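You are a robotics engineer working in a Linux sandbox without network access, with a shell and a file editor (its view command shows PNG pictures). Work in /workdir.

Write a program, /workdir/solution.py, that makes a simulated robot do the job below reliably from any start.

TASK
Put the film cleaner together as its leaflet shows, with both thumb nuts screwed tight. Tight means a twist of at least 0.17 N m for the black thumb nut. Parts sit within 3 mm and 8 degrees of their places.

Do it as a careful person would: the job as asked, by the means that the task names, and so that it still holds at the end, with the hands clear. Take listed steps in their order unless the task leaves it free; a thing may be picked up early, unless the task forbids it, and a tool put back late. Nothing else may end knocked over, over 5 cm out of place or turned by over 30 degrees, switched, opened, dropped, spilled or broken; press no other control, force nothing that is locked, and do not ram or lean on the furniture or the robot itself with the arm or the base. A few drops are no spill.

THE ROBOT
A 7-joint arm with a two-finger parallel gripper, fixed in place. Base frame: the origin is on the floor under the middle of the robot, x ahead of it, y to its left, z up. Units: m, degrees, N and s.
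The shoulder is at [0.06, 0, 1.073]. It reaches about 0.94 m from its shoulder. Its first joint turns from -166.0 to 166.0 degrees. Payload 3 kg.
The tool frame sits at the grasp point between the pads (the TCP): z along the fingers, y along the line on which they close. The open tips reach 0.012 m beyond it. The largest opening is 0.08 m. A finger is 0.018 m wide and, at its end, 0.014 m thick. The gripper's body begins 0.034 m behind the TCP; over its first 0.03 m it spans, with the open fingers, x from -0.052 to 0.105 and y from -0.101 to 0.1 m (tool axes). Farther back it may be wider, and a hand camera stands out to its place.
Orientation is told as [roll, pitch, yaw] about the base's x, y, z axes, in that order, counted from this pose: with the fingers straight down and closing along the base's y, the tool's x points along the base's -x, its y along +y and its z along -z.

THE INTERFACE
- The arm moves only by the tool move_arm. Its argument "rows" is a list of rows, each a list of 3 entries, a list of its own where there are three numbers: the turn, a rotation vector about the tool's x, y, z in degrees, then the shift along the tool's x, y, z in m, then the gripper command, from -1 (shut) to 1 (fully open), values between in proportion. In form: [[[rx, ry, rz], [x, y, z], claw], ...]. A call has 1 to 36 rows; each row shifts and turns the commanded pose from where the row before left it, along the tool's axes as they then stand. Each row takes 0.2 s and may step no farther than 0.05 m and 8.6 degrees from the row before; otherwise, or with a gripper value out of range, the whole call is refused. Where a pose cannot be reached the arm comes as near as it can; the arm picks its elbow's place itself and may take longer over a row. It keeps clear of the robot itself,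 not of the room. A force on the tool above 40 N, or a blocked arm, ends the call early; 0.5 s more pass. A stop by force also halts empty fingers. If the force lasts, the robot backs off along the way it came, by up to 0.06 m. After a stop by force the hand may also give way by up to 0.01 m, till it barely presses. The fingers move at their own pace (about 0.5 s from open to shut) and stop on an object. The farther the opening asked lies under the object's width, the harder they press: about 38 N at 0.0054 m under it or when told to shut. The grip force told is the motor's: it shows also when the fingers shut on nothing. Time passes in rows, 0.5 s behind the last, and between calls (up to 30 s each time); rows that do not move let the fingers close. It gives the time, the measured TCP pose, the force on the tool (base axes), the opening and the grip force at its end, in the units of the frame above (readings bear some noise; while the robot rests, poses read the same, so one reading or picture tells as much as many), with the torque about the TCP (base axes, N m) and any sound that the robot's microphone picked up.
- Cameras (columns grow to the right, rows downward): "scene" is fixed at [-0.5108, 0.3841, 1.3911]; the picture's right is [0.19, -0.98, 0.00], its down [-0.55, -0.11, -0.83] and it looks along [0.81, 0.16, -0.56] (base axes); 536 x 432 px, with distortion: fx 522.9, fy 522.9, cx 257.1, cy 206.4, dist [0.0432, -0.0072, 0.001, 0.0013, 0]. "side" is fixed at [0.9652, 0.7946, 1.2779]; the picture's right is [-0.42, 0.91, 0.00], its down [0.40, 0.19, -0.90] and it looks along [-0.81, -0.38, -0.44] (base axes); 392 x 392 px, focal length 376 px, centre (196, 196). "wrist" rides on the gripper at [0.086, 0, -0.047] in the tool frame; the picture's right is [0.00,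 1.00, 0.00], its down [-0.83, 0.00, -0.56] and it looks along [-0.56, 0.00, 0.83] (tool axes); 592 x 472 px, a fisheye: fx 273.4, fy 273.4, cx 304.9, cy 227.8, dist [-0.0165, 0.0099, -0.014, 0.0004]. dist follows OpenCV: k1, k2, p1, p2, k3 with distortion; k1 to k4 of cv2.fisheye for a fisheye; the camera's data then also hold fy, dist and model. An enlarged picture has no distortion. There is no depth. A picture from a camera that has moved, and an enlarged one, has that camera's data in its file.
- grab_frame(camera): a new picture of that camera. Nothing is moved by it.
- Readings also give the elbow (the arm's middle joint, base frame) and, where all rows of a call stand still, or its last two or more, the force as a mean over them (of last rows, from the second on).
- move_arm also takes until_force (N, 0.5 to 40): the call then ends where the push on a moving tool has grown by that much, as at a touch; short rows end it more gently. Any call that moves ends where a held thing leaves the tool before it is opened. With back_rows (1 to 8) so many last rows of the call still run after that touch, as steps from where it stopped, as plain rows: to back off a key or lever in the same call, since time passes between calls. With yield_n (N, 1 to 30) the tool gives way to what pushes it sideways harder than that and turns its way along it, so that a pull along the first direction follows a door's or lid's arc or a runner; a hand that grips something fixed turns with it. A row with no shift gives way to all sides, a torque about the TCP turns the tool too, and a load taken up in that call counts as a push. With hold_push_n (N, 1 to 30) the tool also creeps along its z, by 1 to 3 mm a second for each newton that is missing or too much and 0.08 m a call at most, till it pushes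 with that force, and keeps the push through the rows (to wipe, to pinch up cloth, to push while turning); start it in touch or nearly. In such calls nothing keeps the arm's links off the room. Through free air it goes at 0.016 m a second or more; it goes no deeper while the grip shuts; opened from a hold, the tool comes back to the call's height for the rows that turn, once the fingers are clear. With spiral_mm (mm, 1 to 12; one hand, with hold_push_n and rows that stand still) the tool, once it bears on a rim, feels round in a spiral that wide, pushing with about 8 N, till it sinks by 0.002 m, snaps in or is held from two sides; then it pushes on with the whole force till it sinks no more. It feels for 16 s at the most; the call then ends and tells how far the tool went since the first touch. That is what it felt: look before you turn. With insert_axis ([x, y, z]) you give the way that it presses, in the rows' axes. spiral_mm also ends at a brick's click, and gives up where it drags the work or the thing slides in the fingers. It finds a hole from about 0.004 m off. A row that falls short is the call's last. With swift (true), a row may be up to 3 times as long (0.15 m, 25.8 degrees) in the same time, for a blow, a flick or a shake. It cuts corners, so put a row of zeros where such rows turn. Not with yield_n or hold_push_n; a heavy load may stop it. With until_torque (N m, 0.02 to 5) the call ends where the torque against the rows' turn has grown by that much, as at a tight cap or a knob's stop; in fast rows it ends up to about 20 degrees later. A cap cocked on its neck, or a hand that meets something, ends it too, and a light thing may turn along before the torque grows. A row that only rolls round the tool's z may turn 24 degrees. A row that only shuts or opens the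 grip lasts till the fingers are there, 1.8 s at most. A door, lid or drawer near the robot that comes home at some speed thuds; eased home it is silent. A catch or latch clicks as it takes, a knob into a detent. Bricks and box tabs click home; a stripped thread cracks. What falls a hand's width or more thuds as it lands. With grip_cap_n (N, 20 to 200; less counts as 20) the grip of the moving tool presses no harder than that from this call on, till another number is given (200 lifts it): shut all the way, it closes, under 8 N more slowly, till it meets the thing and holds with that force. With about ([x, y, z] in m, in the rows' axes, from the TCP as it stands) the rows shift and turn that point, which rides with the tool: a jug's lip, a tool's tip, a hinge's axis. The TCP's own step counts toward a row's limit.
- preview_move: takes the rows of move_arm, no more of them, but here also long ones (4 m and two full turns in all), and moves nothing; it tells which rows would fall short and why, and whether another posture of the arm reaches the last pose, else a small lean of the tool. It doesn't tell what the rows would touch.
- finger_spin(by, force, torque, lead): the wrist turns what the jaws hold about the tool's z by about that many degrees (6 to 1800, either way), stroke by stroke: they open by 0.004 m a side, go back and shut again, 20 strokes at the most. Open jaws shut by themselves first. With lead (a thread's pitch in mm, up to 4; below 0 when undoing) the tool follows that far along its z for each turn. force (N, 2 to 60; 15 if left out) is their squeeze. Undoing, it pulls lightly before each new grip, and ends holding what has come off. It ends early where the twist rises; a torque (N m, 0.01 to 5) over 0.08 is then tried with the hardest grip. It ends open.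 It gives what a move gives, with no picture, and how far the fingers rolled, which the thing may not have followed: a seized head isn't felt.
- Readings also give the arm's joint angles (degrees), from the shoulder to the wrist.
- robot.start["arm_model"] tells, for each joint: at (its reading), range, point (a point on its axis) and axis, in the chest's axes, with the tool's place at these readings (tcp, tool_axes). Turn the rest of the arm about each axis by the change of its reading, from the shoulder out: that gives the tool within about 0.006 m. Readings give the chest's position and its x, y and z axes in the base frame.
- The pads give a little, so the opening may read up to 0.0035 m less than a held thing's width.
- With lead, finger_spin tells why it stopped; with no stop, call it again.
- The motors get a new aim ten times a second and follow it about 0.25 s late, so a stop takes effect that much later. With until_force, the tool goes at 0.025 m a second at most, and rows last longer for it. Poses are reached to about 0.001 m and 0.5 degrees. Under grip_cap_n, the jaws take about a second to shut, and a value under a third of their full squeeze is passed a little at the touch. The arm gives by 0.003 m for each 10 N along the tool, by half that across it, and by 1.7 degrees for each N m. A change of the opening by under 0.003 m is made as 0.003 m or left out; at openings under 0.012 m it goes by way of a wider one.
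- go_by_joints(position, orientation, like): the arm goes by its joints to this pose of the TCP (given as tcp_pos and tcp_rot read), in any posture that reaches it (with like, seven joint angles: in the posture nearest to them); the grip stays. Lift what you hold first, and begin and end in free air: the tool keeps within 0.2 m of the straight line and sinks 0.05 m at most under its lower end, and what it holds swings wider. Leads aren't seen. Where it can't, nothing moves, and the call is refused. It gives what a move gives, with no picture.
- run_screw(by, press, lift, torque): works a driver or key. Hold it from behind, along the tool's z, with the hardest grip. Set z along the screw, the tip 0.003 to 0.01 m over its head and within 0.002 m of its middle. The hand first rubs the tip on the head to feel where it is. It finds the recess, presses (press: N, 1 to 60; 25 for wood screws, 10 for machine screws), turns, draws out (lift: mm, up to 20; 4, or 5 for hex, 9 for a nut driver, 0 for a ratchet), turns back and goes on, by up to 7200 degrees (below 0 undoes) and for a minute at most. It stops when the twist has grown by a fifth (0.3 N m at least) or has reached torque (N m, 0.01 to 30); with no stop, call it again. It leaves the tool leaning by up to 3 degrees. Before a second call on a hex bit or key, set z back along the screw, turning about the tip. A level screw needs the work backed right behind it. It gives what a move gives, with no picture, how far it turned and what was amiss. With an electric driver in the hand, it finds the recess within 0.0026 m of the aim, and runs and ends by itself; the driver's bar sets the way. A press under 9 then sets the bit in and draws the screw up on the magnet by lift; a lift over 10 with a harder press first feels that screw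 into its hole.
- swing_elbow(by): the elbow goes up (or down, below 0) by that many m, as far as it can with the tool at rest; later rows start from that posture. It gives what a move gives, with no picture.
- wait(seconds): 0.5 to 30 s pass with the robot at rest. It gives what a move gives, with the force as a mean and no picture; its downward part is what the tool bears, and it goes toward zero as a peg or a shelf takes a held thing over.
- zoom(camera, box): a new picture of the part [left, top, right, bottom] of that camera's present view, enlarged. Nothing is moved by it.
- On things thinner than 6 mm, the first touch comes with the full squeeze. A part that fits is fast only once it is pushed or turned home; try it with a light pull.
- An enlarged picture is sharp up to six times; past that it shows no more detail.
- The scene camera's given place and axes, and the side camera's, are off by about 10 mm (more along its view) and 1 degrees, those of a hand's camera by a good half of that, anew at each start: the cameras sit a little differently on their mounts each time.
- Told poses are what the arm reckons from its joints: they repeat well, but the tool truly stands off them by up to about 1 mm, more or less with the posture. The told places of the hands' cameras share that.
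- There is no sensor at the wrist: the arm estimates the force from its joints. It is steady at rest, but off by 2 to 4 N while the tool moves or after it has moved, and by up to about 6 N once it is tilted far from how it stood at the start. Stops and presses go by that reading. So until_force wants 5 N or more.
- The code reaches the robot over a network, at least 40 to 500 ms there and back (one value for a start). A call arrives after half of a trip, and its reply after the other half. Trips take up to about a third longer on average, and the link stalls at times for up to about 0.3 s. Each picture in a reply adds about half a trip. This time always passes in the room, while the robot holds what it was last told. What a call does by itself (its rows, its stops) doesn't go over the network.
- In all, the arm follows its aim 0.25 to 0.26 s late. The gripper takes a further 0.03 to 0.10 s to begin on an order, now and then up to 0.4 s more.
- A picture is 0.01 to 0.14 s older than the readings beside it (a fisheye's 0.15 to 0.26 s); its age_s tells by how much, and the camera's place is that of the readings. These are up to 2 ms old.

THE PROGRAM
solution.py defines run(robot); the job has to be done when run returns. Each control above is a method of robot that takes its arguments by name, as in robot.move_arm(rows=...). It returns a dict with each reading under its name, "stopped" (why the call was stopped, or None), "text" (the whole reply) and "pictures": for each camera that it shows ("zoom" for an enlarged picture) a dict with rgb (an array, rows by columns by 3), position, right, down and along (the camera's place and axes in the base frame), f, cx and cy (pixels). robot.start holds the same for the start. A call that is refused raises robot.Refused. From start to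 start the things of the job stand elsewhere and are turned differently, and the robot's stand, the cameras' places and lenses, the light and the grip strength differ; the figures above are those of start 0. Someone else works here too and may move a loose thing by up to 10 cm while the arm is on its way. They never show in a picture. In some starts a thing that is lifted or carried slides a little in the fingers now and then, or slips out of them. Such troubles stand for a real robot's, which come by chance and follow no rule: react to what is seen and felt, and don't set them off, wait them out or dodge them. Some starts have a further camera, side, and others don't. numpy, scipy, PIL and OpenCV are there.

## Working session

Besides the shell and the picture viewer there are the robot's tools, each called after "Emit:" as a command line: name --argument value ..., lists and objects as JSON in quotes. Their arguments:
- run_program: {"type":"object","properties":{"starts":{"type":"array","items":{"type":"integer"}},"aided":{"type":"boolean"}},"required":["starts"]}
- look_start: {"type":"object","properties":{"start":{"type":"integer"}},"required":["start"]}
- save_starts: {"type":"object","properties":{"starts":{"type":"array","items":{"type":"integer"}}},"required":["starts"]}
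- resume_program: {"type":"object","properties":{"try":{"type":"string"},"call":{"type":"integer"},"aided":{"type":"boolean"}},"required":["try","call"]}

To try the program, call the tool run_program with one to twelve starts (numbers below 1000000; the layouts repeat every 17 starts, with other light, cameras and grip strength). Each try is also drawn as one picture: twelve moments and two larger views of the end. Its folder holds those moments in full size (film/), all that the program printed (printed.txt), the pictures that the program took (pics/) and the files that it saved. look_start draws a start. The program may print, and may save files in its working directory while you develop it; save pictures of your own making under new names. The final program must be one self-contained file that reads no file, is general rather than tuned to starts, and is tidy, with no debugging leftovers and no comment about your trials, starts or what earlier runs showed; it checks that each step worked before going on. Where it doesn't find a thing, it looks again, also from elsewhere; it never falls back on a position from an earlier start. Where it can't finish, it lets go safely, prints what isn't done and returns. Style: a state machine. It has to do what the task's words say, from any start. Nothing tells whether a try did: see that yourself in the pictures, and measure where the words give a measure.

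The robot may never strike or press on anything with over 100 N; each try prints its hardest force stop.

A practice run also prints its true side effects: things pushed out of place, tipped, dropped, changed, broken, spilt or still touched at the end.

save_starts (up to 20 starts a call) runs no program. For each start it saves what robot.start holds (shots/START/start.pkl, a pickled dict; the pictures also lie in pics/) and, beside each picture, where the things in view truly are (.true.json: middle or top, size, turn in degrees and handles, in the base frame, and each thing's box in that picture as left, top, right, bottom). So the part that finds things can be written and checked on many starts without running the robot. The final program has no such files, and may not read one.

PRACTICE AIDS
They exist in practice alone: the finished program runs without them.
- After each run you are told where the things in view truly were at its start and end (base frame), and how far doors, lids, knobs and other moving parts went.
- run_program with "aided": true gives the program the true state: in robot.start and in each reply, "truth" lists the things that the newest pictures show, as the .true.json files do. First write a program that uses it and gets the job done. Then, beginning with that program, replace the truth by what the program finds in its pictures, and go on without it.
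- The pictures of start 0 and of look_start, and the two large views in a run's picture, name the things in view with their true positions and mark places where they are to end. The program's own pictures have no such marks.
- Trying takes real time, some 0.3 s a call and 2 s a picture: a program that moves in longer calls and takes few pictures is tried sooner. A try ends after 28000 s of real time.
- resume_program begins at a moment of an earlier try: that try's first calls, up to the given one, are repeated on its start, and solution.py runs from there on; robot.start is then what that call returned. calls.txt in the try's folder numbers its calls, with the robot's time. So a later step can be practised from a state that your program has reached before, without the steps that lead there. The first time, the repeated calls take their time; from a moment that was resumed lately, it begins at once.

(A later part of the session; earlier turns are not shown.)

```bash
cd /workdir; cat runs/015_start1/log.txt | cut -c1-220 | head -120; ls runs/015_start1; wc -l src/*.py
```

```text
[  0     0] FIND_FRAME 0
[  3     0]   spot 0.64 [300.0 456.0] 0 0.4s
[  3     0]   spot 0.60 [304.0 460.0] 0 0.3s
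[  3     0]   spot 0.48 [268.0 476.0] 6 0.3s
[  3     0] CALIBRATE 0
[  6     6]   spot 0.77 [302.0 464.0] 0 0.1s
[ 20    24]   calib 0.84 [299.7 460.3 739.8] 0.10 mount [-0.9 -2.8 10.3] rot [0.4 0.1 0.3] shoulder [-240.5 -459.8  333.3] 1.2s
[ 20    24] SURVEY 0
[ 29    38]   leaflet 0.82 [ 80.0 213.0   0.0] yaw 0.8 xz 0.0 tilt 0.0 0.7s
[ 29    38]   found 9 in 4 views 2.4s: blue [ 270 -167   10] | blue [-68  86  11] | white [ 99 134  12] | white [211 -10  22] | yellow [-66 122   3] | red [123  43  11] | red [353 133  12] | black [215 144   7] | black [
[ 29    38] PLAN 0
[ 29    38]   task white seats=True cost 0.8 play 16 w 26 hold [12.0  0.0  2.7] tool [222.9  -9.5  24.3] z[   0.4   -0.0 -100.0] cam -0 6.7s
[ 29    38] APPROACH 0
[ 34    54]   near 0.54 moved [-1.2  0.4 -0.0] 0.3 ERR [-0.6  0.4 -0.7] dyaw -0.0 ttilt 0
[ 34    54]   near 0.43 moved [-0.1  0.2  0.5] 0.3 ERR [ 0.5  0.3 -0.2] dyaw 0.2 ttilt 0
[ 34    54] GRIP 0
[ 38    59]   held 0.46/0.48 n19 moved [ 0.1  0.7 -0.3] rot [-0.0  0.2  0.1] gap 0.0249 ERR [ 0.6 -0.4  0.1] dyaw -0.1 ttilt 0
[ 39    62] SEAT 0
[ 41    67]   held 0.44/0.47 n19 moved [-1.2  0.6  0.4] rot [-0.0  0.2  0.1] gap 0.0249 ERR [-0.8 -0.7  0.9] dyaw 0.3 ttilt 30
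[ 41    67]   frame 0.79 [ 0.5 -0.4  0.3] rot [ 0.0 -0.0 -0.0]
[ 44    75]   lowered, 0.1 above; err [0.3 0.4 0.1] [-0.0 -0.2 -0.2] F [-0.5 -7.2  1.3] [13.1  2.2 38.2] z[ -0.6 -50.0 -86.6] cam -0
[ 48    80] CHECK_SEAT 0
[ 53    90]   frame 0.88 [-0.4  0.6 -1.2] rot [ 0.0 -0.0 -0.1]
[ 53    90]   seat white 0.45 off [ 1.2 -0.1  0.1] askew 0.2 ERR [-0.5  0.7 -0.3] dyaw 0.2 ttilt 22
[ 53    90] SURVEY 1
[ 62   103]   found 8 in 4 views 2.5s: blue [ 270 -166   10] | blue [-68  86  11] | white [ 99 134  13] | yellow [-66 122   4] | red [353 133  12] | red [123  43  12] | black [215 144   7] | black [114 -98   7]
[ 62   103] PLAN 1
[ 62   103]   task blue seats=True cost 0.9 play 16 w 22 hold [12.0  0.0  2.7] tool [ 281.5 -166.2   12.7] z[   0.2    0.1 -100.0] cam 1 12.9s
[ 62   103] APPROACH 1
[ 67   125]   near 0.84 moved [-0.8 -0.1 -0.3] 0.3 ERR [-0.3  0.2 -1.5] dyaw 0.2 ttilt 6
[ 67   125]   near 0.74 moved [-1.0 -0.2  0.2] 0.8 ERR [-0.4  0.0 -1.1] dyaw 0.4 ttilt 6
[ 67   125] GRIP 1
[ 71   130]   held 0.03/0.11 n19 moved [0.0 0.0 0.0] rot [0.0 0.0 0.0] gap 0.0203 ERR [-0.5  0.8 -1.0] dyaw 0.3 ttilt 5
[ 71   130]   !! Setback('the blue roll is not seen in the fingers')
[ 71   130] RECOVER 1
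[ 74   136] SURVEY 1
[ 83   151]   found 8 in 4 views 2.1s: blue [ 269 -165   11] | blue [-68  86  11] | white [ 99 134  14] | yellow [-66 122   3] | red [123  43  13] | red [353 134  13] | black [214 145   8] | black [114 -98   8]
[ 83   151] PLAN 1
[ 83   151]   task blue seats=True cost 0.9 play 16 w 22 hold [-12.0   0.0   2.7] tool [ 257.2 -165.6   13.6] z[  -0.0    0.2 -100.0] cam -179 10.9s
[ 83   151] APPROACH 1
[ 88   173]   near 0.79 moved [-1.1  0.8  0.6] 0.2 ERR [-1.0  1.1  0.3] dyaw 0.2 ttilt 6
[ 88   173]   near 0.73 moved [-0.9  0.9  0.3] 0.2 ERR [-0.8  1.2 -0.0] dyaw 0.2 ttilt 6
[ 88   173] GRIP 1
[ 92   178]   held 0.09/0.17 n19 moved [0.0 0.0 0.0] rot [0.0 0.0 0.0] gap 0.0199 ERR [-0.8  1.7 -0.0] dyaw 1.0 ttilt 7
[ 92   178]   !! Setback('the blue roll is not seen in the fingers')
[ 92   178] RECOVER 1
[ 95   184] SURVEY 1
[104   196]   found 8 in 4 views 2.0s: blue [ 269 -165   11] | blue [-68  86  11] | white [ 99 134  13] | yellow [-66 122   3] | red [353 133  14] | red [125  43  13] | black [214 145   8] | black [114 -98   7]
[104   196] PLAN 1
[104   196]   task blue seats=True cost 1.0 play 16 w 22 hold [0.0 0.0 2.7] tool [ 269.3 -165.4   13.2] z[   0.7    0.3 -100.0] cam -180 9.8s
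[104   196] APPROACH 1
[109   216]   near 0.80 moved [-0.8  1.5  0.7] 0.4 ERR [-0.6  0.8 -0.0] dyaw 0.5 ttilt 6
[109   216]   near 0.76 moved [-0.8  1.5  0.7] 0.5 ERR [-0.6  0.8 -0.0] dyaw 0.4 ttilt 6
[109   216] GRIP 1
[113   222]   held 0.12/0.19 n19 moved [0.0 0.0 0.0] rot [0.0 0.0 0.0] gap 0.0199 ERR [-0.6  1.6 -0.0] dyaw 0.6 ttilt 6
[113   222]   !! Setback('the blue roll is not seen in the fingers')
[113   222] RECOVER 1
[116   228] SURVEY 1
[125   241]   found 8 in 4 views 2.3s: blue [ 269 -164   12] | blue [-69  86  11] | white [ 98 134  13] | yellow [-66 122   4] | red [353 133  14] | red [124  44  13] | black [214 145   8] | black [114 -98   8]
[125   241] PLAN 1
[125   241]   task blue seats=True cost 2.0 play 16 w 22 hold [-12.0   0.0   2.7] tool [ 257.0 -163.9   14.0] z[   2.2    0.0 -100.0] cam 1 12.5s
[125   241] APPROACH 1
[130   262]   near 0.81 moved [-0.3  0.9  0.6] 0.5 ERR [-0.2  0.8  0.9] dyaw 0.5 ttilt 6
[130   262]   near 0.81 moved [-0.7  0.6  0.0] 0.7 ERR [-0.6  0.5  0.4] dyaw 0.5 ttilt 6
[130   262] GRIP 1
[134   267]   held 0.08/0.20 n19 moved [0.0 0.0 0.0] rot [0.0 0.0 0.0] gap 0.0199 ERR [-0.7  1.6  0.4] dyaw 0.5 ttilt 6
[134   267]   !! Setback('the blue roll is not seen in the fingers')
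[134   267] RECOVER 1
[137   273] SURVEY 1
[146   287]   found 8 in 4 views 2.1s: blue [ 270 -162   12] | blue [-68  86  14] | white [ 99 135  14] | yellow [-66 123   6] | red [353 134  14] | red [123  44  13] | black [214 145   9] | black [115 -97   9]
[146   287] PLAN 1
[146   287]   task blue seats=True cost 1.7 play 16 w 22 hold [11.4  0.0  2.6] tool [ 281.1 -162.1   14.2] z[ 21.1   0.2 -97.7] cam 0 14.0s
[146   287] APPROACH 1
[151   310]   near 0.81 moved [0.4 0.9 0.3] 0.8 ERR [1.1 1.5 0.6] dyaw 0.5 ttilt 6
[151   310]   near 0.59 moved [-0.3  0.4  0.3] 0.6 ERR [0.4 0.9 0.6] dyaw 1.0 ttilt 6
[151   310] GRIP 1
[155   316]   held 0.14/0.24 n19 moved [0.0 0.0 0.0] rot [0.0 0.0 0.0] gap 0.0201 ERR [0.4 1.6 0.6] dyaw 0.0 ttilt 11
[155   316]   !! Setback('the blue roll is not seen in the fingers')
[155   316] RECOVER 1
[158   321] SURVEY 1
[167   336]   found 8 in 4 views 2.5s: blue [ 270 -162   11] | blue [-68  86  13] | white [ 99 135  14] | yellow [-65 122   6] | red [353 134  13] | red [123  44  13] | black [214 145   9] | black [115 -97   8]
[167   336] PLAN 1
[167   336]   task blue seats=True cost 2.0 play 16 w 22 hold [12.0  0.0  2.7] tool [ 281.7 -162.1   13.7] z[   0.4    0.0 -100.0] cam -179 8.7s
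[167   336] APPROACH 1
[172   356]   near 0.82 moved [-1.0  0.8  0.6] 0.4 ERR [-0.4  1.2  0.3] dyaw -0.1 ttilt 6
[172   356]   near 0.80 moved [-1.2  0.8  0.9] 0.5 ERR [-0.5  1.2  0.6] dyaw -0.1 ttilt 6
[172   356] GRIP 1
[176   361]   held 0.16/0.27 n19 moved [0.0 0.0 0.0] rot [0.0 0.0 0.0] gap 0.0201 ERR [-0.5  1.6  0.6] dyaw 0.2 ttilt 7
[176   361]   !! Setback('the blue roll is not seen in the fingers')
[176   361] RECOVER 1
[179   367] SURVEY 1
[188   379]   found 8 in 4 views 2.0s: blue [ 270 -162   11] | blue [-69  86  12] | white [ 99 135  14] | yellow [-66 122   4] | red [123  44  13] | red [353 134  13] | black [214 145   8] | black [114 -98   8]
[188   379] PLAN 1
[188   379]   task blue seats=True cost 2.1 play 16 w 22 hold [32.0  0.0  2.7] tool [ 301.6 -160.9   13.6] z[   0.8    0.0 -100.0] cam 1 12.1s
[188   379] APPROACH 1
[193   402]   near 0.84 moved [-1.0  0.5  0.5] 0.3 ERR [-0.5  1.5 -0.1] dyaw 0.3 ttilt 6
[193   402]   near 0.69 moved [-0.2  0.3  0.5] 0.8 ERR [ 0.3  1.4 -0.0] dyaw 0.1 ttilt 6
[193   402] GRIP 1
[197   407]   held 0.05/0.10 n19 moved [0.0 0.0 0.0] rot [0.0 0.0 0.0] gap 0.0201 ERR [ 0.3  2.1 -0.0] dyaw -0.4 ttilt 7
[197   407]   !! Setback('the blue roll is not seen in the fingers')
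[197   407] RECOVER 1
[200   413] SURVEY 1
[209   426]   found 8 in 4 views 2.2s: blue [ 270 -160   12] | blue [-68  87  13] | white [ 98 135  15] | yellow [-65 122   6] | red [352 135  14] | red [123  44  14] | black [214 145   9] | black [115 -97   9]
[209   426] PLAN 1
[209   426]   task blue seats=True cost 2.1 play 16 w 22 hold [-32.0   0.0   2.7] tool [ 237.7 -161.4   14.4] z[   0.0    0.0 -100.0] cam -178 14.4s
[209   426] APPROACH 1
[214   452]   near 0.78 moved [-1.0  0.4  0.5] 0.2 ERR [-0.3  1.6  1.0] dyaw -0.2 ttilt 6
[214   452]   near 0.62 moved [-0.5  0.5 -0.1] 0.4 ERR [0.1 1.7 0.4] dyaw -0.3 ttilt 6
[214   452] GRIP 1
[218   457]   held 0.04/0.12 n19 moved [0.0 0.0 0.0] rot [0.0 0.0 0.0] gap 0.0201 ERR [0.0 2.3 0.4] dyaw 1.1 ttilt 7
[218   457]   !! Setback('the blue roll is not seen in the fingers')
[218   457] RECOVER 1
[221   463] SURVEY 1
[230   476]   found 8 in 4 views 2.2s: blue [ 270 -160   10] | blue [-69  87  11] | white [ 99 135  13] | yellow [-66 123   3] | red [354 133  14] | red [125  44  12] | black [215 145   7] | black [115 -98   7]
[230   476] PLAN 1
[230   476]   task blue seats=True cost 2.7 play 16 w 22 hold [12.8  0.0  5.6] tool [ 282.8 -160.2   15.4] z[-30.5  -0.4 -95.2] cam 1 10.3s
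[230   476] APPROACH 1
[235   496]   near 0.85 moved [-1.8  0.1  0.2] 0.1 ERR [-0.9  0.4 -1.3] dyaw -0.2 ttilt 6
[235   496]   near 0.56 moved [-1.5  0.0  0.5] 0.0 ERR [-0.6  0.4 -1.0] dyaw -0.2 ttilt 6
[235   496] GRIP 1
calls.txt
film
film.png
log.txt
pics
printed.txt
snap.pkl
solution.py
  211 src/a_geom.py
  176 src/b_models.py
  128 src/c_view.py
   86 src/d0_fit.py
  241 src/d1_find.py
  140 src/e_arm.py
  288 src/f_plan.py
  478 src/g_job.py
 1748 total
```

```bash
cd /workdir; cat src/g_job.py
```

```text
# ---------------------------------------------------------------- the job

class State(enum.Enum):
    FIND_FRAME = enum.auto()
    CALIBRATE = enum.auto()
    SURVEY = enum.auto()
    PLAN = enum.auto()
    EXAMINE = enum.auto()
    APPROACH = enum.auto()
    GRIP = enum.auto()
    SET_DOWN = enum.auto()
    SEAT = enum.auto()
    START_THREAD = enum.auto()
    TIGHTEN = enum.auto()
    CHECK_SEAT = enum.auto()
    RECOVER = enum.auto()
    FINAL_CHECK = enum.auto()
    GIVE_UP = enum.auto()
    END = enum.auto()


FULL_SQUEEZE = 200
TWIST = 0.25
MOST_SETBACKS, MOST_PLANS = 14, 20

# Where the camera goes to look over the bench, and what it faces there (x and y on the frame).
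LOOKOUTS = [((-0.06, -0.12), (-0.02, 0.0)), ((0.30, -0.12), (0.28, -0.04)),
            ((0.29, 0.13), (0.30, 0.13)), ((0.0, 0.13), (0.02, 0.10))]
MORE_LOOKOUTS = [((-0.16, 0.05), (-0.05, 0.04)), ((0.12, 0.0), (0.10, 0.04)), ((0.10, -0.20), (0.06, -0.05)),
                 ((0.40, 0.05), (0.34, 0.15)), ((0.16, 0.20), (0.10, 0.10))]


class Job:
    """The state machine. Each state is the method of its name, and returns the next state."""

    def __init__(self, robot):
        self.robot, self.arm = robot, Arm(robot)
        self.camera = Camera(robot, self.arm)
        self.frame = self.leaflet = None
        self.seated, self.loose, self.examined = [], [], []
        self.task = None        # what is being picked up, and how
        self.held = None        # the part in the fingers, posed in the tool's frame
        self.target = None      # the part to examine, or the nut to tighten
        self.offered = False    # whether a part may have reached its seat since the last check
        self.tight = False      # whether the present nut has stopped the wrist's twist
        self.failed = []        # poses of the tool at which a grasp went wrong
        self.setbacks = self.plans = self.fumbles = 0
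        self.dice = np.random.default_rng(0)

    def run(self):
        state = State.FIND_FRAME
        while state is not State.END:
            try:
                state = getattr(self, state.name.lower())()
            except (Setback, self.robot.Refused) as trouble:
                print(f"{state.name.lower().replace('_', ' ')}: {trouble}")
                self.setbacks += 1
                state = State.RECOVER if self.setbacks <= MOST_SETBACKS else State.GIVE_UP

    # ------------------------------------------------------------ helpers

    @property
    def step(self):
        return STEPS[len(self.seated)]

    def others(self, part=None):
        return self.seated + [other for other in self.loose if other is not part]

    def fixtures(self):
        fixed = [(shape, self.frame) for shape in (FRAME, FITTINGS, NEIGHBOURS)]
        return fixed + [(LEAFLET, self.frame @ shift(0.08, 0.2) if self.leaflet is None else self.leaflet)]

    def space(self, without=None):
        return Space(self.arm, self.frame, self.fixtures() + bodies(self.others(without)))

    def hidden(self, without=None):
        return hider(self.fixtures() + bodies(self.others(without)))

    def travel(self, goal):
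        gap = self.arm.gap if self.held else max(self.arm.gap, 0.04 * (1 + self.arm.claw))
        self.arm.go(*self.space().route(self.arm.aim, goal, gap, self.held), stride=0.03 if self.held else 0.04)

    def look_from(self, eye, target):
        """Brings the camera near the eye. Returns whether there is a way to."""
        pose = self.space().lookout(eye, target, self.camera.mount)
        if pose is not None:
            self.travel(pose)
        return pose is not None

    def look_around(self, points, hidden, count=2):
        """Enlarged pictures of some points from different sides."""
        target, space, options = points.mean(axis=0), self.space(), []
        turned = self.dice.uniform(0, 45) if self.setbacks else 0.0
        for azimuth in np.arange(0, 360, 45) + turned:
            eye = target + self.frame[:3, :3] @ turn(Z, azimuth)[:3, 0] * 0.2
            eye[2] = max(space.top + 0.24, target[2] + 0.16)
            pose = space.lookout(eye, target, self.camera.mount)
            if pose is not None:
                seen = 1 - hidden(Sight(pose, self.camera.mount, self.arm.gap), points).mean()
                options.append((seen - 0.2 * distance(pose, self.arm.aim), pose, unit(apply(pose, self.camera.mount[:3, 3]) - target)))
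        views, sides = [], []
        while options and len(views) < count:
            best = max(options, key=lambda option: option[0] - sum(max(0.0, option[2] @ side - 0.5) for side in sides))
            options = [option for option in options if option is not best]
            self.travel(best[1])
            views.append(self.camera.close(points))
            sides.append(best[2])
        if not views:
            raise Setback("there is no place to look from")
        return views

    def replace(self, part, better):
        self.loose = [better if other is part else other for other in self.loose]

    def holding(self):
        return self.arm.claw == -1 and self.arm.gap > 0.003

    def see_held(self, extra=()):
        """Measures how the part sits in the fingers. Returns the picture."""
        if not self.holding():
            raise Setback("the fingers are empty")
        kind, tool = self.held.kind, self.arm.pose
        guess = Part(kind, tool @ self.held.pose)
        view = self.camera.close(np.vstack([apply(guess.pose, kind.shape.hull), *extra]))
        hidden, reaches = self.hidden(), (0.003, 0.002, 0.001, 0.001, 0.0007)
        find = match([view], guess, hidden, reaches, (0.0006, 0.0004, 0.0004, 1, 1, 1), tool)
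        slides = [shift(x, 0, z) @ turn(Y, pitch) for x in (-0.006, 0, 0.006) for z in (0, 0.005) for pitch in (-10, 0, 10)]
        if find.score < 0.6 or distance(find.part.pose, guess.pose) > 0.001 or angle_between(find.part.pose, guess.pose) > 2:
            slid = best_of(match([view], Part(kind, tool @ slide @ self.held.pose), hidden, (0.005, 0.004, *reaches),
                                 (0.004, 0.0005, 0.004, 2, 8, 2), tool) for slide in slides)
            find = slid if slid.score > find.score + 0.02 else find
        if find.score < 0.3:
            raise Setback(f"the {kind.name} is not seen in the fingers")
        self.held = Part(kind, inverse(tool) @ find.part.pose)
        return view

    def lower(self, goal, force):
        """Goes down till a goal or a touch. Returns how far above the goal it ended."""
        if self.arm.aim[2, 3] - goal[2, 3] > 0.006:
            self.arm.follow([raised(goal, 0.005)], 0.005, until_force=force)
        if self.arm.aim[2, 3] - goal[2, 3] < 0.006:
            self.arm.follow([goal], 0.0015, until_force=force)
        if not self.holding():
            raise Setback("the part has left the fingers")
        return self.arm.pose[2, 3] - goal[2, 3]

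    def let_go(self):
        self.held = None
        self.arm.open_to(self.task.grasp.width + RELEASE_PLAY)
        self.arm.send(self.arm.still())

    def withdraw(self):
        self.arm.go(backed(self.arm.aim, 0.02), stride=0.007)
        self.arm.go(backed(self.arm.aim, 0.03), stride=0.02)

    def off_seat(self, views, step, before):
        """The part at a step's seat, and how far (m) and how askew (degrees) it is from that seat."""
        frame, _, _ = align(views, FRAME, self.frame, hider(bodies(before + [Part(step.kind, self.frame @ step.pose)])),
                            (0.003, 0.002, 0.001, 0.001), (0.001, 0.001, 0.001, 0.1, 0.1, 0.2))
        seat, hidden = frame @ step.pose, hider([(FRAME, frame)] + bodies(before))
        guesses = [raised(seat, up) @ turn(Z, yaw) for up in (0.0, 0.005, 0.01)
                   for yaw in ((0, 15) if step.kind is NUT else (0,))]
        find = best_of(match(views, Part(step.kind, pose), hidden, (0.004, 0.003, 0.002, 0.001, 0.001),
                             (0.003, 0.003, 0.004, 4, 4, 10 if step.kind is NUT else 4)) for pose in guesses)
        offset = inverse(seat) @ find.part.pose
        askew = slant(offset[:3, 2]) if step.kind is NUT else angle_between(offset, np.eye(4))
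        return find, offset[:3, 3], askew

    # ------------------------------------------------------------ finding out what is where

    def find_frame(self):
        if self.setbacks:
            yaw = self.arm.split(self.arm.rest_pose)[1] + self.dice.uniform(-45, 45)
            self.arm.go(downward(self.arm.rest_pose[:3, 3] + self.dice.uniform(-0.1, 0.1, 3) * [1, 1, 0], yaw))
        views = [View(self.robot.grab_frame(camera=name)["pictures"][name]) for name in self.robot.start["pictures"]]
        scores, places = zip(*(spot_frame(view, (0, 0), 0.9, 0.004, range(0, 180, 6)) for view in views))
        agreed = [sum(score * (distance(place, other) < 0.07) for score, other in zip(scores, places)) + own
                  for own, place in zip(scores, places)]
        frame = places[int(np.argmax(agreed))]
        if max(scores) < 0.15:
            raise Setback("the frame is not in sight")
        self.frame = frame @ turn(Z, 180 if apply(inverse(frame), self.arm.shoulder)[1] > 0 else 0)
        return State.CALIBRATE

    def calibrate(self):
        self.arm.open_to(0.08)
        wides, closes = [], []
        for eye, target in (((0.0, -0.10, 0.36), (0.0, -0.02, 0.0)), ((0.15, 0.02, 0.33), (0.12, 0.04, 0.0))):
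            if not self.look_from(apply(self.frame, eye), apply(self.frame, target)):
                raise Setback("there is no place to look from")
            wides.append(self.camera.wide())
            if len(wides) == 1:
                yaws = heading(self.frame[:3, 0]) + np.arange(-12, 12.1, 1.5)
                score, self.frame = spot_frame(wides[0], self.frame[:2, 3], 0.25, 0.002, yaws)
                if score < 0.2:
                    raise Setback("the frame is not where it seemed to be")
        for yaw in (180, 90, 0):
            self.travel(self.frame @ downward([0.0, 0.0, 0.22], yaw))
            wides.append(self.camera.wide())
            closes.append(self.camera.close(apply(self.frame, FRAME.hull)))
        self.arm.open_to(0.04)
        fingers = self.camera.close(apply(self.arm.pose, FingerEdges(0.04).points))
        self.arm.open_to(0.08)
        frame, support = self.camera.calibrate(self.frame, wides, closes, fingers)
        if support < 0.3:
            self.camera.mount = self.camera.told_mount
            raise Setback("the pictures of the frame do not agree")
        self.frame = frame
        self.camera.learn_bench(wides[0], frame)
        return State.SURVEY

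    def survey(self):
        self.arm.open_to(0.08)
        views = []
        for lookouts in (LOOKOUTS, MORE_LOOKOUTS):
            for eye, target in lookouts:
                eye = np.r_[eye + self.dice.uniform(-0.03, 0.03, 2) * bool(self.setbacks), 0.33]
                if self.look_from(apply(self.frame, eye), apply(self.frame, [*target, 0.0])):
                    views.append(self.camera.wide())
            if self.leaflet is None:
                leaflet, contrast = find_leaflet(views, self.frame)
                if contrast < 0.15:
                    raise Setback("the leaflet is not in sight")
                self.leaflet = leaflet
            self.loose, self.examined = find_parts(views, self.frame, self.leaflet, self.seated), []
            if len(self.loose) + len(self.seated) == len(STEPS):
                break
        if not any(part.kind is self.step.kind for part in self.loose):
            raise Setback(f"no {self.step.kind.name} is in sight")
        return State.PLAN

    def in_the_way(self, part):
        """Whether a loose part blocks the present step, or would be shut in by it."""
        step = Part(self.step.kind, self.frame @ self.step.pose)
        x, y, z = apply(inverse(self.frame), part.pose[:3, 3])
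        if abs(x) > 0.22 or abs(y) > 0.17:
            return False
        alone = Space(self.arm, self.frame, bodies([part]))
        if z > 0.05 or any(alone.room(step.kind.shape, raised(step.pose, up)) < 0.003 for up in (0.0, 0.015, 0.03)):
            return True
        if step.kind in SMALL:
            return False
        spaces = (Space(self.arm, self.frame, self.fixtures() + bodies(self.seated + more)) for more in ([step], []))
        costs = (min((grasp.cost for grasp in itertools.islice(space.grasps(part), 3)), default=99) for space in spaces)
        later = next(costs)
        return later > 4 and later > next(costs) + 2.5

    def topmost(self, part):
        """The part itself or, if it is covered, the loose part that lies on it."""
        for other in self.others(part)[len(self.seated):]:
            alone = Space(self.arm, self.frame, bodies([other]))
            if other.pose[2, 3] > part.pose[2, 3] and \
                    any(alone.room(part.kind.shape, raised(part.pose, up)) < -0.0025 for up in (0.006, 0.011, 0.018, 0.028)):
                return self.topmost(other)
        return part

    def plan(self):
        self.plans += 1
        if self.plans > MOST_PLANS:
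            return State.GIVE_UP
        blockers = [part for part in self.loose if self.in_the_way(part)]
        wanted = [part for part in self.loose if part.kind is self.step.kind]
        neighbours = [part for part in self.loose if any(distance(part.pose, other.pose) < 0.13 for other in blockers or wanted)]
        for choices in (blockers, wanted, neighbours):
            tasks = []
            for part in map(self.topmost, choices):
                if part.kind in SMALL and not any(part is other for other in self.examined):
                    self.target, self.plans = part, self.plans - 1
                    return State.EXAMINE
                seats = part.kind is self.step.kind and (choices is not blockers or len(blockers) == 1 and part is blockers[0])
                tasks.append(self.space(part).task(part, self.step if seats else None, self.failed))
            if any(tasks):
                self.task = min(filter(None, tasks), key=lambda task: task.cost)
                return State.APPROACH
        raise Setback(f"there is no way to take the {self.step.kind.name}")

    def examine(self):
        part, hidden = self.target, self.hidden(self.target)
        views = self.look_around(apply(part.pose, part.kind.core), hidden)
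        find = find_lie(views, part, hidden, self.space(part).floating)
        if find.score < 0.35:
            raise Setback(f"the {part.kind.name} is not where it was")
        self.replace(part, find.part)
        self.examined.append(find.part)
        return State.PLAN

    # ------------------------------------------------------------ moving a part

    def approach(self):
        part, grasp = self.task.part, self.task.grasp
        self.arm.open_to(grasp.gap)
        self.travel(backed(part.pose @ grasp.hold, FIRST_LOOK))
        hidden, views, found = self.hidden(part), [], part
        for back in (FIRST_LOOK, LAST_LOOK):
            self.arm.go(backed(found.pose @ grasp.hold, back), stride=0.02)
            views.append(self.camera.close(apply(found.pose, part.kind.shape.hull)))
            find = match(views, part, hidden, (0.006, 0.004, 0.003, 0.002, 0.001, 0.001, 0.0007),
                         (0.003, 0.003, 0.001, 1.5, 1.5, 4))
            found = find.part
            if min(find.score, filled(views[-1:], found, hidden)) < 0.35 or distance(found.pose, part.pose) > 0.012:
                raise Setback(f"the {part.kind.name} is not where it was")
        self.replace(part, found)
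        self.task = self.task._replace(part=found)
        return State.GRIP

    def grip(self):
        part, grasp = self.task.part, self.task.grasp
        tool = part.pose @ grasp.hold
        tool = raised(tool, max(0.0, 0.001 - self.space().height(planned_hand(grasp.gap), tool)))
        self.failed.append(tool)
        if self.arm.follow([tool], 0.005, until_force=9) and distance(self.arm.pose, tool) > 0.002:
            raise Setback(f"the hand met something on its way to the {part.kind.name}")
        self.arm.shut(FULL_SQUEEZE)
        if not -0.0045 < self.arm.gap - grasp.width < 0.002:
            raise Setback(f"the fingers did not close on the {part.kind.name}")
        self.loose = self.others(part)[len(self.seated):]
        self.held, self.fumbles = Part(part.kind, inverse(grasp.hold)), 0
        self.held = Part(part.kind, shift(*(inverse(self.arm.pose) @ part.pose)[:3, 3] * [1, 0, 1]) @ shift(*-self.held.pose[:3, 3] * [1, 0, 1]) @ self.held.pose)
        try:
            self.see_held()
        except Setback:
            self.held = None
            raise
        self.arm.go(raised(self.arm.aim, 0.025), stride=0.005, until_force=15)
        self.failed.pop()
        return State.SEAT if self.task.seats else State.SET_DOWN

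    def set_down(self):
        kind, width = self.held.kind, self.task.grasp.width
        placing = self.space().setting_down(kind, inverse(self.held.pose), width, 9)
        if placing is None:
            raise Setback(f"there is no place to lay the {kind.name}")
        self.travel(raised(placing.pose, placing.entry) @ inverse(self.held.pose))
        with contextlib.suppress(Setback):
            self.see_held()
        tool = placing.pose @ inverse(self.held.pose)
        tool = raised(tool, max(-0.0005, -self.space().height(planned_hand(width), tool)))
        self.arm.go(raised(tool, placing.entry), stride=0.01)
        self.lower(tool, 6)
        self.let_go()
        self.loose.append(Part(kind, placing.pose))
        self.withdraw()
        return State.SURVEY

    def seat(self):
        step, width, near = self.step, self.task.grasp.width, None
        seat = apply(self.frame @ step.pose, step.kind.shape.hull)
        self.offered = True
        for attempt in range(4):
            placing = self.space().seating(step, inverse(self.held.pose), width, near)
            if placing is None:
                return State.SET_DOWN
            near = raised(placing.pose, placing.entry) @ inverse(self.held.pose)
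            self.travel(raised(near, 0.008)) if attempt == 0 else self.arm.go(raised(near, 0.004), stride=0.01)
            before = self.held.pose
            view = self.see_held([seat])
            if distance(before, self.held.pose) > 0.003 or angle_between(before, self.held.pose) > 4:
                continue
            load = Part(step.kind, self.arm.pose @ self.held.pose)
            frame, _, _ = align([view], FRAME, self.frame, hider(bodies(self.others() + [load])),
                                (0.002, 0.0015, 0.001, 0.0007), (0.0006, 0.0006, 0.0003, 0.02, 0.02, 0.05))
            tool = frame @ inverse(self.frame) @ placing.pose @ inverse(self.held.pose)
            self.arm.go(raised(tool, placing.entry), stride=0.005)
            if step.kind is NUT:
                self.lower(raised(tool, 0.005), 5)
                return State.START_THREAD
            if self.lower(raised(tool, -0.0003), 12) < 0.0035:
                self.let_go()
                self.withdraw()
                return State.CHECK_SEAT
            self.arm.go(raised(tool, placing.entry), stride=0.006)
        raise Setback(f"the {step.kind.name} does not go in")

    def start_thread(self):
        """Feels the nut onto its stud, turns it back till it lies true, and gives it a first turn."""
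        arm, seat = self.arm, self.frame @ self.step.pose
        arm.send(arm.still(6), hold_push_n=6, spiral_mm=2)
        arm.aim = arm.pose
        if not self.holding():
            raise Setback("the nut has left the fingers")
        offset = apply(inverse(seat), (arm.pose @ self.held.pose)[:3, 3])
        if offset[2] > 0.0085 or np.hypot(*offset[:2]) > 0.004:
            arm.go(raised(arm.aim, 0.02), stride=0.005)
            raise Setback("the nut did not find its stud")
        about = [*self.held.pose[:2, 3], 0.0]
        for degrees, count in ((-7.5, 16), (7.5, 34)):
            arm.send([[[0.0, 0.0, degrees], [0.0, 0.0, 0.0], -1.0]] * count, hold_push_n=5, about=about)
        arm.aim = arm.pose
        self.target = Part(NUT, arm.pose @ self.held.pose)
        self.let_go()
        arm.aim = arm.pose
        return State.TIGHTEN

    def tighten(self):
        arm, nut = self.arm, self.target
        seat = self.frame @ self.step.pose
        yaw = arm.split(arm.aim)[1] + arm.off_centre(arm.aim) + 50
        tool = downward(nut.pose[:3, 3] + 0.008 * Z, yaw + wrapped(heading(nut.pose[:3, 0]) + 15 - yaw, 30))
        if distance(arm.aim, tool) > 0.01:
            arm.open_to(0.036)
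            self.travel(raised(tool, 0.025))
            arm.go(tool, stride=0.004, until_force=8)
        else:
            arm.open_to(0.036)
            arm.go(tool)
        stops = 0
        for _ in range(10):
            arm.reading = self.robot.finger_spin(by=360, force=20, torque=TWIST, lead=1.0)
            arm.aim, arm.claw = arm.pose, arm.gap / 0.04 - 1
            stops += "twist" in (arm.reading["stopped"] or "")
            sunk = tool[2, 3] - arm.pose[2, 3] - (nut.pose[2, 3] - seat[2, 3])
            if stops == 2 or sunk > 0.002 or "nothing" in (arm.reading["stopped"] or ""):
                break
        self.tight = stops > 0
        arm.open_to(0.036)
        self.withdraw()
        return State.CHECK_SEAT

    def check_seat(self):
        step = self.step
        self.arm.open_to(0.08)
        seat = Part(step.kind, self.frame @ step.pose)
        views = self.look_around(apply(seat.pose, step.kind.core), self.hidden())
        find, offset, askew = self.off_seat(views, step, self.seated)
        self.offered = False
        if find.score > SURE and askew < 6 and np.hypot(*offset[:2]) < 0.0022:
            if abs(offset[2]) < 0.002 and (step.kind is not NUT or self.tight):
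                self.seated.append(seat)
                self.setbacks, self.plans, self.failed, self.tight = 0, 0, [], False
                return State.SURVEY if len(self.seated) < len(STEPS) else State.FINAL_CHECK
            if step.kind is NUT and offset[2] < 0.008:
                self.target, self.setbacks, self.offered = find.part, self.setbacks + 1, True
                return State.TIGHTEN if self.setbacks <= MOST_SETBACKS else State.GIVE_UP
        print(f"check seat: the {step.kind.name} is not in its place")
        return State.SURVEY

    # ------------------------------------------------------------ setbacks and the end

    def recover(self):
        """Frees the hand, and finds the state to go on from."""
        if self.camera.bench is None:
            return State.FIND_FRAME
        if self.held and self.holding():
            self.fumbles += 1
            self.arm.follow([raised(self.arm.aim, 0.015)], 0.005, until_force=15)
            if self.fumbles < 5:
                return State.SEAT if self.task.seats and self.fumbles < 2 else State.SET_DOWN
            self.arm.follow([raised(self.arm.aim, self.frame[2, 3] - self.arm.aim[2, 3])], 0.005, until_force=6)
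        self.held = None
        if self.arm.claw == -1 and self.arm.gap > 0.003:
            self.arm.open_to(self.arm.gap + RELEASE_PLAY)
        self.arm.follow([backed(self.arm.aim, 0.05)], 0.01)
        self.travel(self.space().climb(self.arm.aim, self.frame[2, 3] + 0.22)[-1])
        return State.CHECK_SEAT if self.offered else State.SURVEY

    def final_check(self):
        views = self.look_around(apply(self.frame, FRAME.hull), hider([]), 3)
        for index, step in enumerate(STEPS):
            find, offset, askew = self.off_seat(views, step, self.seated[:index] + self.seated[index + 1:])
            if find.score < 0.25 or np.linalg.norm(offset) > 0.003 or askew > 8:
                print(f"Not confirmed at the last look: step {index + 1}, the {step.kind.name}.")
        print("The film cleaner is put together, and both thumb nuts are tight.")
        return State.END

    def give_up(self):
        with contextlib.suppress(Setback, self.robot.Refused):
            if self.held and self.holding():
                self.arm.follow([raised(self.arm.aim, self.frame[2, 3] - self.arm.aim[2, 3])], 0.005, until_force=6)
            self.arm.open_to(min(0.08, self.arm.gap + RELEASE_PLAY))
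            self.arm.follow([backed(self.arm.aim, 0.05), raised(backed(self.arm.aim, 0.05), 0.08)], 0.01)
        print("Not done: " + ", ".join(step.kind.name for step in STEPS[len(self.seated):]))
        return State.END


def run(robot):
    Job(robot).run()
```

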